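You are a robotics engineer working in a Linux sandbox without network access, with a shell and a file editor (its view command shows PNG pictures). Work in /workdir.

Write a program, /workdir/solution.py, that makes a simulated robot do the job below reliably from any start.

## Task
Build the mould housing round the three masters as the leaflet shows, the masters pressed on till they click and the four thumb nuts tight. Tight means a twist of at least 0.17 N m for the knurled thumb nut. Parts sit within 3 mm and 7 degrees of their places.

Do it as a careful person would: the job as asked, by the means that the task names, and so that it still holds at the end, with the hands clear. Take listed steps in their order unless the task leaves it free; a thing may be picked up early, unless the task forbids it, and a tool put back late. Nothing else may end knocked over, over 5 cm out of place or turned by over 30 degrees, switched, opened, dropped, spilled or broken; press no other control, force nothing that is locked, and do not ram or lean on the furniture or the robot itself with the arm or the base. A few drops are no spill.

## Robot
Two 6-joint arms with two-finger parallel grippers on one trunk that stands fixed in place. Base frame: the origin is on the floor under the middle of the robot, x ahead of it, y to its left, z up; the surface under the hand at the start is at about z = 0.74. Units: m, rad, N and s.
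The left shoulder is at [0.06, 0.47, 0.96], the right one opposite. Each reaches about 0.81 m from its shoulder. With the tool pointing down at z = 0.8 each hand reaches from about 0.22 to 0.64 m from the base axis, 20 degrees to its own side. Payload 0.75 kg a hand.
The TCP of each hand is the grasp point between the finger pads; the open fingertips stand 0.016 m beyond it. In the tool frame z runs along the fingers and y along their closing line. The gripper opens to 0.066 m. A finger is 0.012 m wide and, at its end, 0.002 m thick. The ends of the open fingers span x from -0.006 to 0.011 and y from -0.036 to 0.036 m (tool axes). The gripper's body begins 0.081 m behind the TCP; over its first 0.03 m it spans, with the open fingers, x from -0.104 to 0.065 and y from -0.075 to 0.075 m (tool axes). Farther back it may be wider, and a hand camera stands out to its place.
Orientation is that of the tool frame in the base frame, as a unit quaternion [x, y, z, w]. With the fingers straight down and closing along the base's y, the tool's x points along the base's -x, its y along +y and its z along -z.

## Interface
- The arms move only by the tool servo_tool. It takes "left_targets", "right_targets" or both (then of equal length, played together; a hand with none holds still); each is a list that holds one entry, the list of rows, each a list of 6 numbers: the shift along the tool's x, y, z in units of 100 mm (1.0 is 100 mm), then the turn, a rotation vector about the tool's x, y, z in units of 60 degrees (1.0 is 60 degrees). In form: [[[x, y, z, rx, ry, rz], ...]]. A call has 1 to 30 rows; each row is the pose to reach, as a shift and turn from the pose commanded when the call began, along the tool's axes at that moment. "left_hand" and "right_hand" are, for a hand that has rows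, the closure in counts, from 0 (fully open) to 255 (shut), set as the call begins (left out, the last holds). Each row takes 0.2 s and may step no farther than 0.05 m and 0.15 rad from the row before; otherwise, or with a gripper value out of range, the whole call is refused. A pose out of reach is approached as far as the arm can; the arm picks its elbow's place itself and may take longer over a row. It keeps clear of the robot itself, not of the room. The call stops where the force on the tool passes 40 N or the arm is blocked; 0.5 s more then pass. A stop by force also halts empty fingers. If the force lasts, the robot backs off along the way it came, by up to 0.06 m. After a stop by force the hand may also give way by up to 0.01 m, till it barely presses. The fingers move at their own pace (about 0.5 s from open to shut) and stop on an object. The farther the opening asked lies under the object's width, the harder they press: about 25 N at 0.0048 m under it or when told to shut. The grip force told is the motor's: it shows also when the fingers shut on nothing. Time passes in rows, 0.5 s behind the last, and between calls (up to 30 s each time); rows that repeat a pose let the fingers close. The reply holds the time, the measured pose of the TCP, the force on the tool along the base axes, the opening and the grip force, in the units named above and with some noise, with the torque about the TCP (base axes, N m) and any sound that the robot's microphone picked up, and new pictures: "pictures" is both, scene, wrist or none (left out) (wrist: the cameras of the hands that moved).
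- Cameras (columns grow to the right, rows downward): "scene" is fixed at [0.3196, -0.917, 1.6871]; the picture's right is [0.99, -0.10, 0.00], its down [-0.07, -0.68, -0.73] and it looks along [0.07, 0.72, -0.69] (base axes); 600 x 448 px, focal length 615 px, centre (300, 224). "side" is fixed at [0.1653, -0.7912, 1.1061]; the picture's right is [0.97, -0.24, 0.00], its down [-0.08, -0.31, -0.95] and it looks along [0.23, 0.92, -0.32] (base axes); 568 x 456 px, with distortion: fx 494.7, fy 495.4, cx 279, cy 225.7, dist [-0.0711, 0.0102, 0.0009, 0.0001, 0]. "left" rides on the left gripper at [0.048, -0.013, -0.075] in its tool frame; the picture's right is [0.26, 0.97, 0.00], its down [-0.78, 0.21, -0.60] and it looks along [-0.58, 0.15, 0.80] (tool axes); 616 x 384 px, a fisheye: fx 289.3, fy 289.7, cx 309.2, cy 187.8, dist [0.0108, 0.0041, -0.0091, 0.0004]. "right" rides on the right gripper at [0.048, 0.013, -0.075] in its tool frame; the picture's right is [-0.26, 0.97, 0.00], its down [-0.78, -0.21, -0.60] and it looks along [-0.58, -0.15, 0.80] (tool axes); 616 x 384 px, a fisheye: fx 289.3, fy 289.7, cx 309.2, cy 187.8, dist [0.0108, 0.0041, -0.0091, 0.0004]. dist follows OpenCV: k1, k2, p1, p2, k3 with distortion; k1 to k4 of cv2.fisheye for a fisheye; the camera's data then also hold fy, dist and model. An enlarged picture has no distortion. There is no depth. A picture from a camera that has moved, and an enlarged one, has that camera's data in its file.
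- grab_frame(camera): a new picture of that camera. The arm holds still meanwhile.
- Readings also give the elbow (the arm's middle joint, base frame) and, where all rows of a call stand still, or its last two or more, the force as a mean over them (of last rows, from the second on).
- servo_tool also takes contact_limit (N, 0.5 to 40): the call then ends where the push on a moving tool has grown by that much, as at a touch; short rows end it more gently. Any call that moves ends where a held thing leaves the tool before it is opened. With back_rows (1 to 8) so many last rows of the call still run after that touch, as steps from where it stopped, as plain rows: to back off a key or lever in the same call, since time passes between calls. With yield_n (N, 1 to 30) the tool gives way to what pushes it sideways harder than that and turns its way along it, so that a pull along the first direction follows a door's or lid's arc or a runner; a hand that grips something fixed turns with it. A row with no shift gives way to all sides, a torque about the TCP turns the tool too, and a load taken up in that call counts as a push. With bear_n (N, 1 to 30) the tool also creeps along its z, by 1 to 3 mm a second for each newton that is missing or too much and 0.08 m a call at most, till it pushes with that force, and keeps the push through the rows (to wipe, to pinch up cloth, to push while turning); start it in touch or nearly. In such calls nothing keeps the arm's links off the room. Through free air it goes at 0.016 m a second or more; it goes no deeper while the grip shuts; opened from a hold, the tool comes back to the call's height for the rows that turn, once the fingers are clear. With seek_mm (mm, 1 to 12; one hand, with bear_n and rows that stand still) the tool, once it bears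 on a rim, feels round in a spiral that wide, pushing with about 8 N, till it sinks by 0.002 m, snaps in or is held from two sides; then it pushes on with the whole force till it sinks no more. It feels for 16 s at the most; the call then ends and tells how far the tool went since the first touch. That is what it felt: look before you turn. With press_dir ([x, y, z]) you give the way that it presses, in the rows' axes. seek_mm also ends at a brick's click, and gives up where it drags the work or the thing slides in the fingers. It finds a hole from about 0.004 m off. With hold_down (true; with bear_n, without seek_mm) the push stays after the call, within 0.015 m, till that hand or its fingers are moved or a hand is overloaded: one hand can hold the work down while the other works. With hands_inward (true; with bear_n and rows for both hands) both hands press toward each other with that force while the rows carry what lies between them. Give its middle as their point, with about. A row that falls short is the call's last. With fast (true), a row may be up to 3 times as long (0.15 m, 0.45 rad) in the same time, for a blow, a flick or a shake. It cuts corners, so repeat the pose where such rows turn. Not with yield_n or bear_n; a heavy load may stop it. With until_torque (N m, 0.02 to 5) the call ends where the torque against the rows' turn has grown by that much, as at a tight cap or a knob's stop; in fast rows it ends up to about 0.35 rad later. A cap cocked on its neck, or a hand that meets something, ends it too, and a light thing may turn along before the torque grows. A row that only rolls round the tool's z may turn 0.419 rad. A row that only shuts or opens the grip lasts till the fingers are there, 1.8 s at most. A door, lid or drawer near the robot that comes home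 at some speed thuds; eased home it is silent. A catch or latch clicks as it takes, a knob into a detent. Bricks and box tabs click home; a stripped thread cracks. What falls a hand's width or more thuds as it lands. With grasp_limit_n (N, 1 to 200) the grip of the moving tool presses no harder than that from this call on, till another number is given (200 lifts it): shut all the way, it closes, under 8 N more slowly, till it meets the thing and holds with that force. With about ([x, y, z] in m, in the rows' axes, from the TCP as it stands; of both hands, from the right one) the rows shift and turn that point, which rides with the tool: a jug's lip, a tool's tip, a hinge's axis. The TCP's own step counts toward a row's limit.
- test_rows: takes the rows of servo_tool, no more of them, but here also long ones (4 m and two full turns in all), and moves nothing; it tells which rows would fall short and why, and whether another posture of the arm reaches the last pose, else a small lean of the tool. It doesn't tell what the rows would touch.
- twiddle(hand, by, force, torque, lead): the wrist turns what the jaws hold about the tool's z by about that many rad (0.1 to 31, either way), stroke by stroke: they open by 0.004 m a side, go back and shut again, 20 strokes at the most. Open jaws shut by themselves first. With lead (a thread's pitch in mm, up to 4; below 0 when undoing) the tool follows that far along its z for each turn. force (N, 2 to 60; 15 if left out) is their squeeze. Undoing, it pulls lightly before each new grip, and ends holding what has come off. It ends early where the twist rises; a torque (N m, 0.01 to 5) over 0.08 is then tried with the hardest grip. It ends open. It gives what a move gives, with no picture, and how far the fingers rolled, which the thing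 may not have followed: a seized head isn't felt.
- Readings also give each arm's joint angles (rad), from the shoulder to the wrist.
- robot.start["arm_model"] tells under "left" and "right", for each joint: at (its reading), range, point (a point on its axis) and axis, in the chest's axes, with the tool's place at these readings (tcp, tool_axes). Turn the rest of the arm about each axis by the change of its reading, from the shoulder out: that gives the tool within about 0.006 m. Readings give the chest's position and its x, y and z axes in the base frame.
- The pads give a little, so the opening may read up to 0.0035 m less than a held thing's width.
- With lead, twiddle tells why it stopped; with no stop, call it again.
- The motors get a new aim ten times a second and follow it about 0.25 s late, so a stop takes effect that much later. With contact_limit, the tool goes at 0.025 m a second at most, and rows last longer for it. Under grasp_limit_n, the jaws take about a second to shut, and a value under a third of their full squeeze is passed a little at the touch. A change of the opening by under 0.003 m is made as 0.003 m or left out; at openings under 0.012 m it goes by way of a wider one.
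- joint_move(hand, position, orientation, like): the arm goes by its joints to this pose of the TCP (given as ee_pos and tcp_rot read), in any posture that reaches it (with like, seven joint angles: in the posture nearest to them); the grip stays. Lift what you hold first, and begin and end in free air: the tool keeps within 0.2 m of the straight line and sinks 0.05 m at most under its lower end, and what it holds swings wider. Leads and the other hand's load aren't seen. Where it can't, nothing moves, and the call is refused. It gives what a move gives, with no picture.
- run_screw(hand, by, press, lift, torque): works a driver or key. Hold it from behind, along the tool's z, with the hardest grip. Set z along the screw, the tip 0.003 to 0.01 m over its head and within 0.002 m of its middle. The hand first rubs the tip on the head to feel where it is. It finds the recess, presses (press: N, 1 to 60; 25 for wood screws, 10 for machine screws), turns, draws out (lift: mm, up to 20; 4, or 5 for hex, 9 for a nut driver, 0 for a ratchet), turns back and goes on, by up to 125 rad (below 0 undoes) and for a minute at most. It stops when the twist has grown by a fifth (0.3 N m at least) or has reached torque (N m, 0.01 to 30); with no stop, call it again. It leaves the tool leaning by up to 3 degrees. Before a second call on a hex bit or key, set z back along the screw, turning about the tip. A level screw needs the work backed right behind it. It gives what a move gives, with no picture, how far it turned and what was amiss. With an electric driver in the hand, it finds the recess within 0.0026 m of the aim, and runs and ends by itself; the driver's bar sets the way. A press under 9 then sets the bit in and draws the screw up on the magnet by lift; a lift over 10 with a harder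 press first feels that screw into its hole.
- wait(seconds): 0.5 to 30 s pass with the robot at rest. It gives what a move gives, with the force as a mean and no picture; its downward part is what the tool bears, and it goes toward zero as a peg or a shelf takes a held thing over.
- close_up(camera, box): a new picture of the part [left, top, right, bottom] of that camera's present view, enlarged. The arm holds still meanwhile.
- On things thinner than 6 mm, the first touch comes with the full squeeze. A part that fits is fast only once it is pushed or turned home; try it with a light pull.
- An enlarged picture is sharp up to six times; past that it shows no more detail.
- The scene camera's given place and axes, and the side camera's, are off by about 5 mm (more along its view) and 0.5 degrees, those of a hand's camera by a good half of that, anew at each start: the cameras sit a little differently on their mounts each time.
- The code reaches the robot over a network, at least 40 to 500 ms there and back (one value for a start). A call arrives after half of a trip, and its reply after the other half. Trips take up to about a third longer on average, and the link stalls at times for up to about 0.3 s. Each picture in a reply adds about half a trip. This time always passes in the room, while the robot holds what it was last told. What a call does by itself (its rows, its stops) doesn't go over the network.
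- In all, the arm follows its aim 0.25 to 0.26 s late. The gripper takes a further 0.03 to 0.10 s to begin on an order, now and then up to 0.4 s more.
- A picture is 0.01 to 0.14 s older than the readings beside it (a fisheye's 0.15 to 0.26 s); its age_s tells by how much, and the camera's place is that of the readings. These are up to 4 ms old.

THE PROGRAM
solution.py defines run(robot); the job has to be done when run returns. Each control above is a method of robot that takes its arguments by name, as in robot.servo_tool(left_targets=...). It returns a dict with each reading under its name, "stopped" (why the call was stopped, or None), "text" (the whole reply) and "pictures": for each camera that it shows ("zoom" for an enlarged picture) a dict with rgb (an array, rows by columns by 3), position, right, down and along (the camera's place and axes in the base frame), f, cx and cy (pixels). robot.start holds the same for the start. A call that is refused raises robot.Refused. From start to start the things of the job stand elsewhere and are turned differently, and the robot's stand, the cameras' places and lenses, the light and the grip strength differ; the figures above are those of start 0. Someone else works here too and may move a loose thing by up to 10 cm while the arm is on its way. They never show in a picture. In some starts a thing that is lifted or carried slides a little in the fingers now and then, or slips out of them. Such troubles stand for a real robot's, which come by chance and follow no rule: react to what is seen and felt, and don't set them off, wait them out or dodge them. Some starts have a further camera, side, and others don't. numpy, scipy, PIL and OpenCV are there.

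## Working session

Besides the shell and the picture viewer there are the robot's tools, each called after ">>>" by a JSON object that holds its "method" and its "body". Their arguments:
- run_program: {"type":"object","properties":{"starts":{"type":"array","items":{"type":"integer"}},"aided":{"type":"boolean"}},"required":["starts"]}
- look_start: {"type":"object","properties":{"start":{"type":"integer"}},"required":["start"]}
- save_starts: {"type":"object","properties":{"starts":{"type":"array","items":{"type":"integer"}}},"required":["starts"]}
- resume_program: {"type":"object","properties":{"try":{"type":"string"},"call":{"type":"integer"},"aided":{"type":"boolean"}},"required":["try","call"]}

Start 0 reads:
time: 0.0
left_ee_pos: [0.283, 0.0593, 1.0787]
left_tcp_rot: [0.003, 1.0, 0.01, -0.005]
left_force: [-0.6, 0.5, 0.9]
left_moment: [0.03, 0.0, 0.01]
left_width: 0.066
left_finger_force: 0.1
left_joint angles: [1.073, 0.435, 0.0, 0.895, 0.002, 1.834, 1.066]
left_elbow: [0.1459, 0.3119, 1.207]
right_ee_pos: [0.2605, -0.1253, 1.0791]
right_tcp_rot: [-0.003, 1.0, -0.009, -0.005]
right_force: [0.2, -0.8, 0.1]
right_moment: [0.01, -0.02, -0.01]
right_width: 0.066
right_finger_force: 0.1
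right_joint angles: [1.044, 0.154, 0.0, 1.312, 0.0, 1.696, 1.038]
right_elbow: [0.113, -0.3799, 1.2469]
chest position: [0.0, -0.0001, 0.9602]
chest axes: [[1.0, 0.0, 0.0], [0.0, 1.0, 0.0], [0.0, 0.0, 1.0]]
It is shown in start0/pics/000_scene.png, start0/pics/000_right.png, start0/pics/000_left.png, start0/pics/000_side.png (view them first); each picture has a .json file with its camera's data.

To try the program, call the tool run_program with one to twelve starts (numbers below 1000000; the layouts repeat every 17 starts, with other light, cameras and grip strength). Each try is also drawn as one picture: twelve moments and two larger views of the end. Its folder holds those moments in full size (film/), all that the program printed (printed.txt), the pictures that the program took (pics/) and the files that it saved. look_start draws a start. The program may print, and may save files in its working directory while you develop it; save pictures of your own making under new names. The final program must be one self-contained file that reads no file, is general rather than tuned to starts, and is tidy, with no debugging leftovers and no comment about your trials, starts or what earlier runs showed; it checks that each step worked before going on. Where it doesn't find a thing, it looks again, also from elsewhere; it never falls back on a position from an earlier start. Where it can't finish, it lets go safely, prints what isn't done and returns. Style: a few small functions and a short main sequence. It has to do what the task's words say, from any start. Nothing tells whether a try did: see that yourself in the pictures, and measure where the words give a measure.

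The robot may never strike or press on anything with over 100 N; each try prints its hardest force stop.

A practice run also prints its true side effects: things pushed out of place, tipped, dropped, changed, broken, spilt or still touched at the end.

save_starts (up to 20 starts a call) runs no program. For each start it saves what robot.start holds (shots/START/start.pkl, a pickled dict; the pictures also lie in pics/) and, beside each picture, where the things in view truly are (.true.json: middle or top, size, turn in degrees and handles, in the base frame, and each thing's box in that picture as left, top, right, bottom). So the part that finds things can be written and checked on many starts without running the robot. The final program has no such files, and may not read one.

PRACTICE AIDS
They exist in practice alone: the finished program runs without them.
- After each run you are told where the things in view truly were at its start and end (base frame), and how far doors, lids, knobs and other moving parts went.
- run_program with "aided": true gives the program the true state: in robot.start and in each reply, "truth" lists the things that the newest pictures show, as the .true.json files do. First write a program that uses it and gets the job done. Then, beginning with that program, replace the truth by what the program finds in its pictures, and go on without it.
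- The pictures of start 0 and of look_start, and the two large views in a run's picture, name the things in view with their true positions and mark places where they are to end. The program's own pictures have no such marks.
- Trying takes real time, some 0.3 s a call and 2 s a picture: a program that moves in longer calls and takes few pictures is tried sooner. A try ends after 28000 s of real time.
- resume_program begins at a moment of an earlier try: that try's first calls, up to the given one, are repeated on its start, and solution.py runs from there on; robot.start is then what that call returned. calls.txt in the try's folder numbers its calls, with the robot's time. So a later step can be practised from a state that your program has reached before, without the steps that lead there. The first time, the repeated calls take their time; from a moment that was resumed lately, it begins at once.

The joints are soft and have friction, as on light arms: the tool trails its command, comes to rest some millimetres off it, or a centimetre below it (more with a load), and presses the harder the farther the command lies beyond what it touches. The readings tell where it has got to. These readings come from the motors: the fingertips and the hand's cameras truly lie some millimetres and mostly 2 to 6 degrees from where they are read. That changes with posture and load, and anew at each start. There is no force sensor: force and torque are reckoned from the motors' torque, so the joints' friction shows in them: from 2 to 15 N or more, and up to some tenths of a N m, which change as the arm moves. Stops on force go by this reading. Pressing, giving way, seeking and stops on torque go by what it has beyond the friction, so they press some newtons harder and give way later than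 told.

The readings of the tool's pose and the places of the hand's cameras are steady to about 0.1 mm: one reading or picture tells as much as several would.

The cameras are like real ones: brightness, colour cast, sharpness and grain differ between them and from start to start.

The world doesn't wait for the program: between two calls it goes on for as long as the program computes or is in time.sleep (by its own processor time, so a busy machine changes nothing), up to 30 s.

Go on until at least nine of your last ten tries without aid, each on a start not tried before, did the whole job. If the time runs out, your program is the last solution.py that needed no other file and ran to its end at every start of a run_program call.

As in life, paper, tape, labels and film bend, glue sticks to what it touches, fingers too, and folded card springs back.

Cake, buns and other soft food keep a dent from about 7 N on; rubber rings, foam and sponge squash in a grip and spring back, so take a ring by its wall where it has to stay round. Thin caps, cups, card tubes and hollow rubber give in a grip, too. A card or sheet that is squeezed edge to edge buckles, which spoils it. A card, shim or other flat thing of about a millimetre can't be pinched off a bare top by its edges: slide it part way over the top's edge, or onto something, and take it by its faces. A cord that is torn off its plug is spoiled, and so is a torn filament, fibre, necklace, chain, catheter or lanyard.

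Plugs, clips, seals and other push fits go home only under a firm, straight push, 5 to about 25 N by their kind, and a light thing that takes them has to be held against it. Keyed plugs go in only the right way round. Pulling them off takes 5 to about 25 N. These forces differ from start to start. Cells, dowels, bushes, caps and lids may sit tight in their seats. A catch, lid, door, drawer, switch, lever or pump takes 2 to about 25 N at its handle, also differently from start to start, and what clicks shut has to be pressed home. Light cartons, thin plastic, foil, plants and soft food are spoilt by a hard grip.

```bash
cd /workdir; ls -laR . | head -60; cat start0/pics/*.json; nproc; free -g; python3 -c "import cv2, scipy, numpy; print(cv2.__version__, scipy.__version__, numpy.__version__)"; python3 --version
```

```text
.:
total 16
drwxr-xr-x  4 agent agent 4096 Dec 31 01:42 .
drwxr-xr-x 22 root  root  4096 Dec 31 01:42 ..
drwxr-xr-x  2 agent agent 4096 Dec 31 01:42 pics
drwxr-xr-x  3 agent agent 4096 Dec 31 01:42 start0

./pics:
total 8
drwxr-xr-x 2 agent agent 4096 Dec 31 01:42 .
drwxr-xr-x 4 agent agent 4096 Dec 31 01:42 ..

./start0:
total 12
drwxr-xr-x 3 agent agent 4096 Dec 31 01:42 .
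drwxr-xr-x 4 agent agent 4096 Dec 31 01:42 ..
drwxr-xr-x 2 agent agent 4096 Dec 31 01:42 pics

./start0/pics:
total 1508
drwxr-xr-x 2 agent agent   4096 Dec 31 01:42 .
drwxr-xr-x 3 agent agent   4096 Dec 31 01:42 ..
-rw-r--r-- 1 agent agent    273 Jan  1  1970 000_left.json
-rw-r--r-- 1 agent agent 331447 Jan  1  1970 000_left.png
-rw-r--r-- 1 agent agent    276 Jan  1  1970 000_right.json
-rw-r--r-- 1 agent agent 376780 Jan  1  1970 000_right.png
-rw-r--r-- 1 agent agent    197 Jan  1  1970 000_scene.json
-rw-r--r-- 1 agent agent 470516 Jan  1  1970 000_scene.png
-rw-r--r-- 1 agent agent    277 Jan  1  1970 000_side.json
-rw-r--r-- 1 agent agent 336389 Jan  1  1970 000_side.png
{"position": [0.2349, 0.0453, 1.1542], "right": [-0.2503, 0.968, 0.0204], "down": [0.7839, 0.1902, 0.5911], "along": [0.5683, 0.1639, -0.8064], "f": 289.3, "cx": 309.2, "cy": 187.8, "fy": 289.7, "dist": [0.0108, 0.0041, -0.0091, 0.0004], "model": "fisheye", "age_s": 0.201}{"position": [0.2136, -0.1112, 1.1533], "right": [0.2518, 0.9676, -0.0209], "down": [0.7829, -0.1909, 0.5922], "along": [0.569, -0.1655, -0.8055], "f": 289.3, "cx": 309.2, "cy": 187.8, "fy": 289.7, "dist": [0.0108, 0.0041, -0.0091, 0.0004], "model": "fisheye", "age_s": 0.169}{"position": [0.3196, -0.917, 1.6871], "right": [0.9947, -0.1027, 0.0], "down": [-0.0706, -0.6841, -0.726], "along": [0.0745, 0.7221, -0.6877], "f": 615.4, "cx": 300.0, "cy": 224.0, "age_s": 0.053}{"position": [0.1653, -0.7912, 1.1061], "right": [0.9703, -0.2418, 0.0], "down": [-0.0768, -0.3081, -0.9483], "along": [0.2293, 0.9201, -0.3175], "f": 494.7, "cx": 279.0, "cy": 225.7, "fy": 495.4, "dist": [-0.0711, 0.0102, 0.0009, 0.0001, 0], "model": "radial", "age_s": 0.057}2
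               total        used        free      shared  buff/cache   available
Mem:               3           0           3           0           0           3
Swap:              0           0           0
4.12.0 1.16.1 2.3.5
Python 3.13.15
```

View /workdir/start0/pics/000_scene.png

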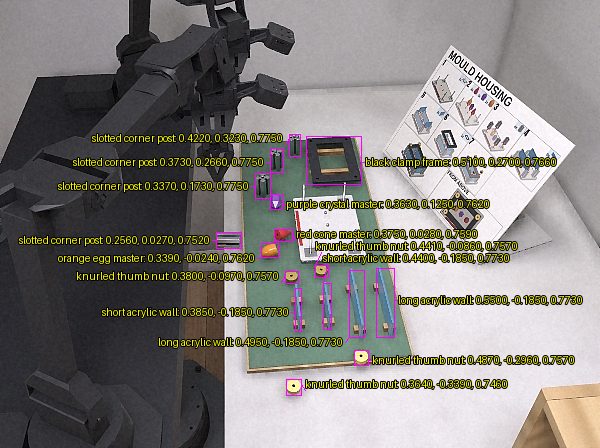

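View /workdir/start0/pics/000_side.png

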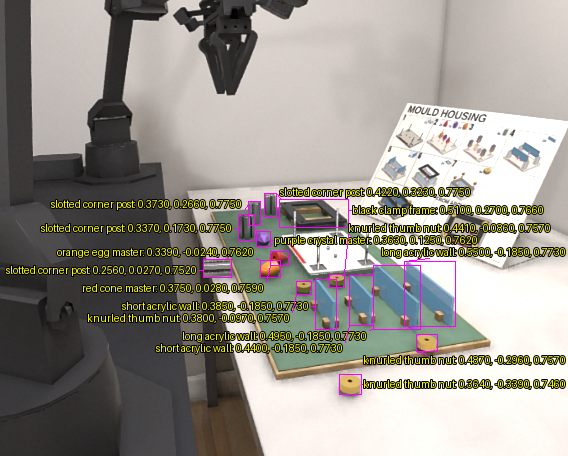

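View /workdir/start0/pics/000_left.png

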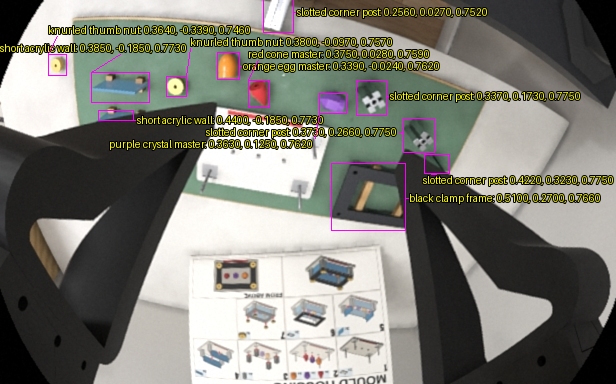

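View /workdir/start0/pics/000_right.png

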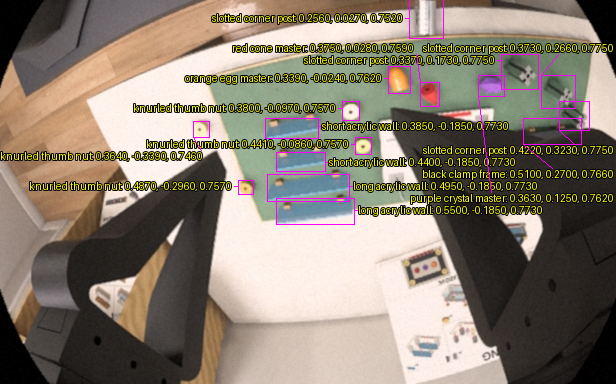

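>>> {"method": "save_starts", "body": {"starts": [0,1,2,3,4,5,6,7,8,9,10,11,12,13,14,15,16]}}

```text
shots/0: start.pkl, pics/000_scene.true.json, pics/000_right.true.json, pics/000_left.true.json, pics/000_side.true.json
shots/1: start.pkl, pics/000_scene.true.json, pics/000_right.true.json, pics/000_left.true.json, pics/000_side.true.json
shots/2: start.pkl, pics/000_scene.true.json, pics/000_right.true.json, pics/000_left.true.json, pics/000_side.true.json
shots/3: start.pkl, pics/000_scene.true.json, pics/000_right.true.json, pics/000_left.true.json, pics/000_side.true.json
shots/4: start.pkl, pics/000_scene.true.json, pics/000_right.true.json, pics/000_left.true.json, pics/000_side.true.json
shots/5: start.pkl, pics/000_scene.true.json, pics/000_right.true.json, pics/000_left.true.json, pics/000_side.true.json
shots/6: start.pkl, pics/000_scene.true.json, pics/000_right.true.json, pics/000_left.true.json, pics/000_side.true.json
shots/7: start.pkl, pics/000_scene.true.json, pics/000_right.true.json, pics/000_left.true.json, pics/000_side.true.json
shots/8: start.pkl, pics/000_scene.true.json, pics/000_right.true.json, pics/000_left.true.json, pics/000_side.true.json
shots/9: start.pkl, pics/000_scene.true.json, pics/000_right.true.json, pics/000_left.true.json, pics/000_side.true.json
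shots/10: start.pkl, pics/000_scene.true.json, pics/000_right.true.json, pics/000_left.true.json, pics/000_side.true.json
shots/11: start.pkl, pics/000_scene.true.json, pics/000_right.true.json, pics/000_left.true.json, pics/000_side.true.json
shots/12: start.pkl, pics/000_scene.true.json, pics/000_right.true.json, pics/000_left.true.json, pics/000_side.true.json
shots/13: start.pkl, pics/000_scene.true.json, pics/000_right.true.json, pics/000_left.true.json, pics/000_side.true.json
shots/14: start.pkl, pics/000_scene.true.json, pics/000_right.true.json, pics/000_left.true.json, pics/000_side.true.json
shots/15: start.pkl, pics/000_scene.true.json, pics/000_right.true.json, pics/000_left.true.json, pics/000_side.true.json
shots/16: start.pkl, pics/000_scene.true.json, pics/000_right.true.json, pics/000_left.true.json, pics/000_side.true.json
```

```bash
cd /workdir; ls shots/0 shots/0/pics; cat shots/0/pics/000_scene.true.json; echo; python3 -c "
import pickle, pprint
s=pickle.load(open('shots/0/start.pkl','rb'))
for k,v in s.items():
    if k=='pictures':
        for c,p in v.items(): print(c,{a:(b.shape if a=='rgb' else b) for a,b in p.items()})
    else: print(k, v)
"
```

```text
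shots/0:
pics
start.pkl

shots/0/pics:
000_left.json
000_left.png
000_left.true.json
000_right.json
000_right.png
000_right.true.json
000_scene.json
000_scene.png
000_scene.true.json
000_side.json
000_side.png
000_side.true.json
{"time_s": 0.0, "things": [{"name": "slotted corner post", "centre": [0.373, 0.266, 0.775], "size": [0.024, 0.024, 0.048], "yaw": -26.0, "tilt": 0, "foot_top_z": [0.751, 0.799], "box": [270, 148, 283, 172]}, {"name": "slotted corner post", "centre": [0.422, 0.323, 0.775], "size": [0.024, 0.024, 0.048], "yaw": -89.0, "tilt": 0, "foot_top_z": [0.751, 0.799], "box": [289, 134, 300, 156]}, {"name": "slotted corner post", "centre": [0.337, 0.173, 0.775], "size": [0.024, 0.024, 0.048], "yaw": -44.0, "tilt": 0, "foot_top_z": [0.751, 0.799], "box": [255, 173, 270, 198]}, {"name": "slotted corner post", "centre": [0.256, 0.027, 0.752], "size": [0.024, 0.024, 0.048], "yaw": 28.0, "tilt": 90, "foot_top_z": [0.74, 0.764], "box": [216, 232, 241, 248]}, {"name": "long acrylic wall", "centre": [0.55, -0.185, 0.773], "size": [0.136, 0.004, 0.044], "yaw": -90.0, "tilt": 0, "foot_top_z": [0.751, 0.795], "box": [376, 268, 394, 336]}, {"name": "long acrylic wall", "centre": [0.495, -0.185, 0.773], "size": [0.136, 0.004, 0.044], "yaw": -90.0, "tilt": 0, "foot_top_z": [0.751, 0.795], "box": [349, 270, 364, 337]}, {"name": "short acrylic wall", "centre": [0.44, -0.185, 0.773], "size": [0.076, 0.004, 0.044], "yaw": -90.0, "tilt": 0, "foot_top_z": [0.751, 0.795], "box": [323, 283, 331, 329]}, {"name": "short acrylic wall", "centre": [0.385, -0.185, 0.773], "size": [0.076, 0.004, 0.044], "yaw": -90.0, "tilt": 0, "foot_top_z": [0.751, 0.795], "box": [295, 287, 301, 331]}, {"name": "black clamp frame", "centre": [0.51, 0.27, 0.766], "size": [0.174, 0.114, 0.006], "yaw": -90.0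, "tilt": 0, "foot_top_z": [0.763, 0.769], "box": [306, 136, 361, 184]}, {"name": "orange egg master", "centre": [0.339, -0.024, 0.762], "size": [0.026, 0.026, 0.034], "yaw": -140.0, "tilt": 105, "foot_top_z": [0.744, 0.781], "box": [261, 243, 278, 257]}, {"name": "purple crystal master", "centre": [0.363, 0.125, 0.762], "size": [0.023, 0.026, 0.036], "yaw": -96.0, "tilt": 90, "foot_top_z": [0.751, 0.774], "box": [270, 194, 282, 209]}, {"name": "red cone master", "centre": [0.375, 0.028, 0.759], "size": [0.024, 0.024, 0.036], "yaw": -31.0, "tilt": 108, "foot_top_z": [0.738, 0.78], "box": [274, 229, 292, 241]}, {"name": "knurled thumb nut", "centre": [0.441, -0.086, 0.757], "size": [0.025, 0.025, 0.013], "yaw": -24.0, "tilt": 0, "foot_top_z": [0.751, 0.764], "box": [315, 265, 328, 277]}, {"name": "knurled thumb nut", "centre": [0.38, -0.097, 0.757], "size": [0.025, 0.025, 0.013], "yaw": 117.0, "tilt": 0, "foot_top_z": [0.751, 0.764], "box": [285, 271, 298, 283]}, {"name": "knurled thumb nut", "centre": [0.487, -0.296, 0.757], "size": [0.025, 0.025, 0.013], "yaw": 159.0, "tilt": 0, "foot_top_z": [0.751, 0.764], "box": [354, 350, 368, 365]}, {"name": "knurled thumb nut", "centre": [0.364, -0.339, 0.746], "size": [0.025, 0.025, 0.013], "yaw": -122.0, "tilt": 0, "foot_top_z": [0.74, 0.753], "box": [286, 379, 301, 395]}]}
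stopped None
text time: 0.0
left_ee_pos: [0.283, 0.0593, 1.0787]
left_tcp_rot: [0.003, 1.0, 0.01, -0.005]
left_force: [-0.6, 0.5, 0.9]
left_moment: [0.03, 0.0, 0.01]
left_width: 0.066
left_finger_force: 0.1
left_joint angles: [1.073, 0.435, 0.0, 0.895, 0.002, 1.834, 1.066]
left_elbow: [0.1459, 0.3119, 1.207]
right_ee_pos: [0.2605, -0.1253, 1.0791]
right_tcp_rot: [-0.003, 1.0, -0.009, -0.005]
right_force: [0.2, -0.8, 0.1]
right_moment: [0.01, -0.02, -0.01]
right_width: 0.066
right_finger_force: 0.1
right_joint angles: [1.044, 0.154, 0.0, 1.312, 0.0, 1.696, 1.038]
right_elbow: [0.113, -0.3799, 1.2469]
chest position: [0.0, -0.0001, 0.9602]
chest axes: [[1.0, 0.0, 0.0], [0.0, 1.0, 0.0], [0.0, 0.0, 1.0]]
time 0.0
left_ee_pos [0.283, 0.0593, 1.0787]
left_tcp_rot [0.003, 1.0, 0.01, -0.005]
left_force [-0.6, 0.5, 0.9]
left_moment [0.03, 0.0, 0.01]
left_width 0.066
left_finger_force 0.1
left_joint angles [1.073, 0.435, 0.0, 0.895, 0.002, 1.834, 1.066]
left_elbow [0.1459, 0.3119, 1.207]
right_ee_pos [0.2605, -0.1253, 1.0791]
right_tcp_rot [-0.003, 1.0, -0.009, -0.005]
right_force [0.2, -0.8, 0.1]
right_moment [0.01, -0.02, -0.01]
right_width 0.066
right_finger_force 0.1
right_joint angles [1.044, 0.154, 0.0, 1.312, 0.0, 1.696, 1.038]
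right_elbow [0.113, -0.3799, 1.2469]
chest position [0.0, -0.0001, 0.9602]
chest axes [[1.0, 0.0, 0.0], [0.0, 1.0, 0.0], [0.0, 0.0, 1.0]]
scene {'position': array([ 0.3196, -0.917 ,  1.6871]), 'right': array([ 0.9947, -0.1027,  0.    ]), 'down': array([-0.0706, -0.6841, -0.726 ]), 'along': array([ 0.0745,  0.7221, -0.6877]), 'f': 615.4, 'cx': 300.0, 'cy': 224.0, 'age_s': 0.053, 'rgb': (448, 600, 3)}
right {'position': array([ 0.2136, -0.1112,  1.1533]), 'right': array([ 0.2518,  0.9676, -0.0209]), 'down': array([ 0.7829, -0.1909,  0.5922]), 'along': array([ 0.569 , -0.1655, -0.8055]), 'f': 289.3, 'cx': 309.2, 'cy': 187.8, 'fy': 289.7, 'dist': array([ 0.0108,  0.0041, -0.0091,  0.0004]), 'model': 'fisheye', 'age_s': 0.169, 'rgb': (384, 616, 3)}
left {'position': array([0.2349, 0.0453, 1.1542]), 'right': array([-0.2503,  0.968 ,  0.0204]), 'down': array([0.7839, 0.1902, 0.5911]), 'along': array([ 0.5683,  0.1639, -0.8064]), 'f': 289.3, 'cx': 309.2, 'cy': 187.8, 'fy': 289.7, 'dist': array([ 0.0108,  0.0041, -0.0091,  0.0004]), 'model': 'fisheye', 'age_s': 0.201, 'rgb': (384, 616, 3)}
side {'position': array([ 0.1653, -0.7912,  1.1061]), 'right': array([ 0.9703, -0.2418,  0.    ]), 'down': array([-0.0768, -0.3081, -0.9483]), 'along': array([ 0.2293,  0.9201, -0.3175]), 'f': 494.7, 'cx': 279.0, 'cy': 225.7, 'fy': 495.4, 'dist': array([-0.0711,  0.0102,  0.0009,  0.0001,  0.    ]), 'model': 'radial', 'age_s': 0.057, 'rgb': (456, 568, 3)}
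arm_model {'left': {'at': [1.07285, 0.43441, 0.0, 0.89588, 0.0014, 1.83347, 1.06727], 'range': [[-3.05433, 3.05433], [-1.81514, 1.22173], [0.0, 0.0], [0.03491, 3.10669], [-3.05433, 3.05433], [-1.8326, 2.19911], [-3.05433, 3.05433]], 'point': [[0.06, 0.47, -0.0481], [0.06, 0.47, 0.0], [0.06, 0.47, 0.0], [0.1461, 0.3116, 0.2471], [0.2389, 0.1409, 0.2947], [0.2852, 0.0556, 0.3185], [0.284, 0.0576, 0.2138]], 'axis': [[0.0, 0.0, -1.0], [0.8786, 0.4776, 0.0], [0.0, 0.0, 0.0], [0.8786, 0.4776, 0.0], [-0.4638, 0.8533, -0.2382], [0.8787, 0.4773, -0.0013], [0.0117, -0.0189, 0.9998]], 'slides': [False, False, False, False, False, False, False], 'tcp': [0.283, 0.0594, 0.1188], 'tool_axes': [[-0.9999, 0.0051, 0.011], [0.0053, 0.9998, 0.0188], [-0.0109, 0.0189, -0.9998]]}, 'right': {'at': [1.04353, 0.15289, 0.0, 1.31336, 0.00035, 1.69681, 1.03777], 'range': [[-3.05433, 3.05433], [-1.81514, 1.22173], [0.0, 0.0], [0.03491, 3.10669], [-3.05433, 3.05433], [-1.8326, 2.19911], [-3.05433, 3.05433]], 'point': [[0.06, -0.47, -0.048], [0.06, -0.47, 0.0], [0.06, -0.47, 0.0], [0.1126, -0.3797, 0.2874], [0.2127, -0.2078, 0.3083], [0.2627, -0.1218, 0.3188], [0.2616, -0.1237, 0.2141]], 'axis': [[0.0, 0.0, 1.0], [-0.8642, 0.5032, 0.0], [0.0, 0.0, 0.0], [-0.8642, 0.5032, 0.0], [0.5004, 0.8595, 0.1044], [-0.8642, 0.5031, 0.0003], [-0.011, -0.0183, -0.9998]], 'slides': [False, False, False, False, False, False, False], 'tcp': [0.2606, -0.1255, 0.1191], 'tool_axes': [[-0.9999, -0.0049, 0.0103], [-0.005, 0.9998, -0.0182], [-0.0102, -0.0183, -0.9998]]}}
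```

```bash
cd /workdir; mkdir -p dev out; cat > dev/montage.py <<'E'
import pickle, numpy as np, cv2, sys
def load(s): return pickle.load(open(f'/workdir/shots/{s}/start.pkl','rb'))
ims=[]
for s in range(17):
    st=load(s); im=st['pictures']['scene']['rgb'].copy()
    cv2.putText(im,str(s)+(' side' if 'side' in st['pictures'] else ''),(10,30),0,1,(255,255,0),2)
    ims.append(im)
    print(s, list(st['pictures']), st['pictures']['scene']['position'], st['pictures']['scene']['f'], st['left_ee_pos'], st['right_ee_pos'], st['chest position'])
ims.append(np.zeros_like(ims[0]))
for k in range(3):
    m=np.vstack([np.hstack(ims[6*k+3*r:6*k+3*r+3]) for r in range(2)])
    cv2.imwrite(f'/workdir/out/m{k}.png',m[...,::-1])
E
python3 dev/montage.py
```

```text
0 ['scene', 'right', 'left', 'side'] [ 0.3196 -0.917   1.6871] 615.4 [0.283, 0.0593, 1.0787] [0.2605, -0.1253, 1.0791] [0.0, -0.0001, 0.9602]
1 ['scene', 'right', 'left', 'side'] [ 0.7693 -0.6479  1.3697] 531.9 [0.3285, 0.1306, 1.0036] [0.3741, -0.1841, 1.0024] [0.0001, -0.0, 0.96]
2 ['scene', 'right', 'left', 'side'] [ 0.6619 -0.3294  1.656 ] 475.3 [0.3735, 0.2515, 1.0321] [0.3485, -0.0446, 0.9938] [0.0, 0.0002, 0.9599]
3 ['scene', 'right', 'left', 'side'] [ 0.5288 -0.6266  1.4342] 457.4 [0.2618, 0.1243, 1.08] [0.3301, -0.1235, 0.9913] [0.0001, 0.0001, 0.96]
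4 ['scene', 'right', 'left', 'side'] [-0.1376 -0.3382  1.5338] 534.5 [0.2779, 0.0805, 1.0714] [0.3626, -0.2062, 1.0343] [-0.0001, -0.0, 0.9601]
5 ['scene', 'right', 'left', 'side'] [-0.3189 -0.9542  2.0029] 615.4 [0.3225, 0.1459, 1.0392] [0.3846, -0.1593, 0.9602] [0.0001, -0.0001, 0.9601]
6 ['scene', 'right', 'left', 'side'] [ 0.8921 -0.4977  1.5751] 523.2 [0.4256, 0.2569, 0.9876] [0.3373, -0.1024, 1.0327] [-0.0001, -0.0001, 0.9601]
7 ['scene', 'right', 'left', 'side'] [ 0.7646 -0.548   1.4977] 456.0 [0.3782, 0.1767, 0.9939] [0.3282, -0.1296, 0.9977] [0.0001, 0.0, 0.9601]
8 ['scene', 'right', 'left', 'side'] [ 0.8432 -0.4534  1.5794] 487.9 [0.3588, 0.2152, 1.0554] [0.2637, -0.119, 1.084] [0.0002, 0.0, 0.96]
9 ['scene', 'right', 'left', 'side'] [ 0.8272 -0.4179  1.6038] 494.3 [0.3614, 0.2106, 1.0443] [0.3299, -0.1246, 0.9961] [-0.0001, 0.0, 0.96]
10 ['scene', 'right', 'left', 'side'] [ 0.591  -0.471   1.6405] 416.2 [0.3584, 0.2148, 1.0129] [0.3414, -0.0865, 1.016] [-0.0, 0.0001, 0.9601]
11 ['scene', 'right', 'left', 'side'] [ 0.6914 -0.58    1.4468] 445.1 [0.3169, 0.158, 1.0634] [0.3353, -0.1082, 0.9856] [0.0, -0.0, 0.96]
12 ['scene', 'right', 'left', 'side'] [ 0.2114 -0.6182  1.349 ] 562.8 [0.3476, 0.2331, 1.0718] [0.3403, -0.0883, 1.0163] [-0.0002, 0.0002, 0.9601]
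13 ['scene', 'right', 'left', 'side'] [0.9238 0.3919 1.5248] 488.1 [0.372, 0.1917, 1.0237] [0.3203, -0.1503, 1.0395] [0.0002, 0.0001, 0.96]
14 ['scene', 'right', 'left', 'side'] [ 0.8234 -0.7764  1.6792] 615.4 [0.3153, 0.1609, 1.0389] [0.3383, -0.0997, 1.0405] [-0.0001, 0.0001, 0.96]
15 ['scene', 'right', 'left', 'side'] [ 0.6788 -0.436   1.6425] 447.0 [0.2723, 0.1005, 1.0722] [0.3071, -0.176, 1.0696] [-0.0, 0.0, 0.9601]
16 ['scene', 'right', 'left', 'side'] [ 0.3404 -0.5408  1.5112] 483.6 [0.3931, 0.2761, 1.0182] [0.2709, -0.1003, 1.0745] [-0.0, -0.0, 0.96]
```

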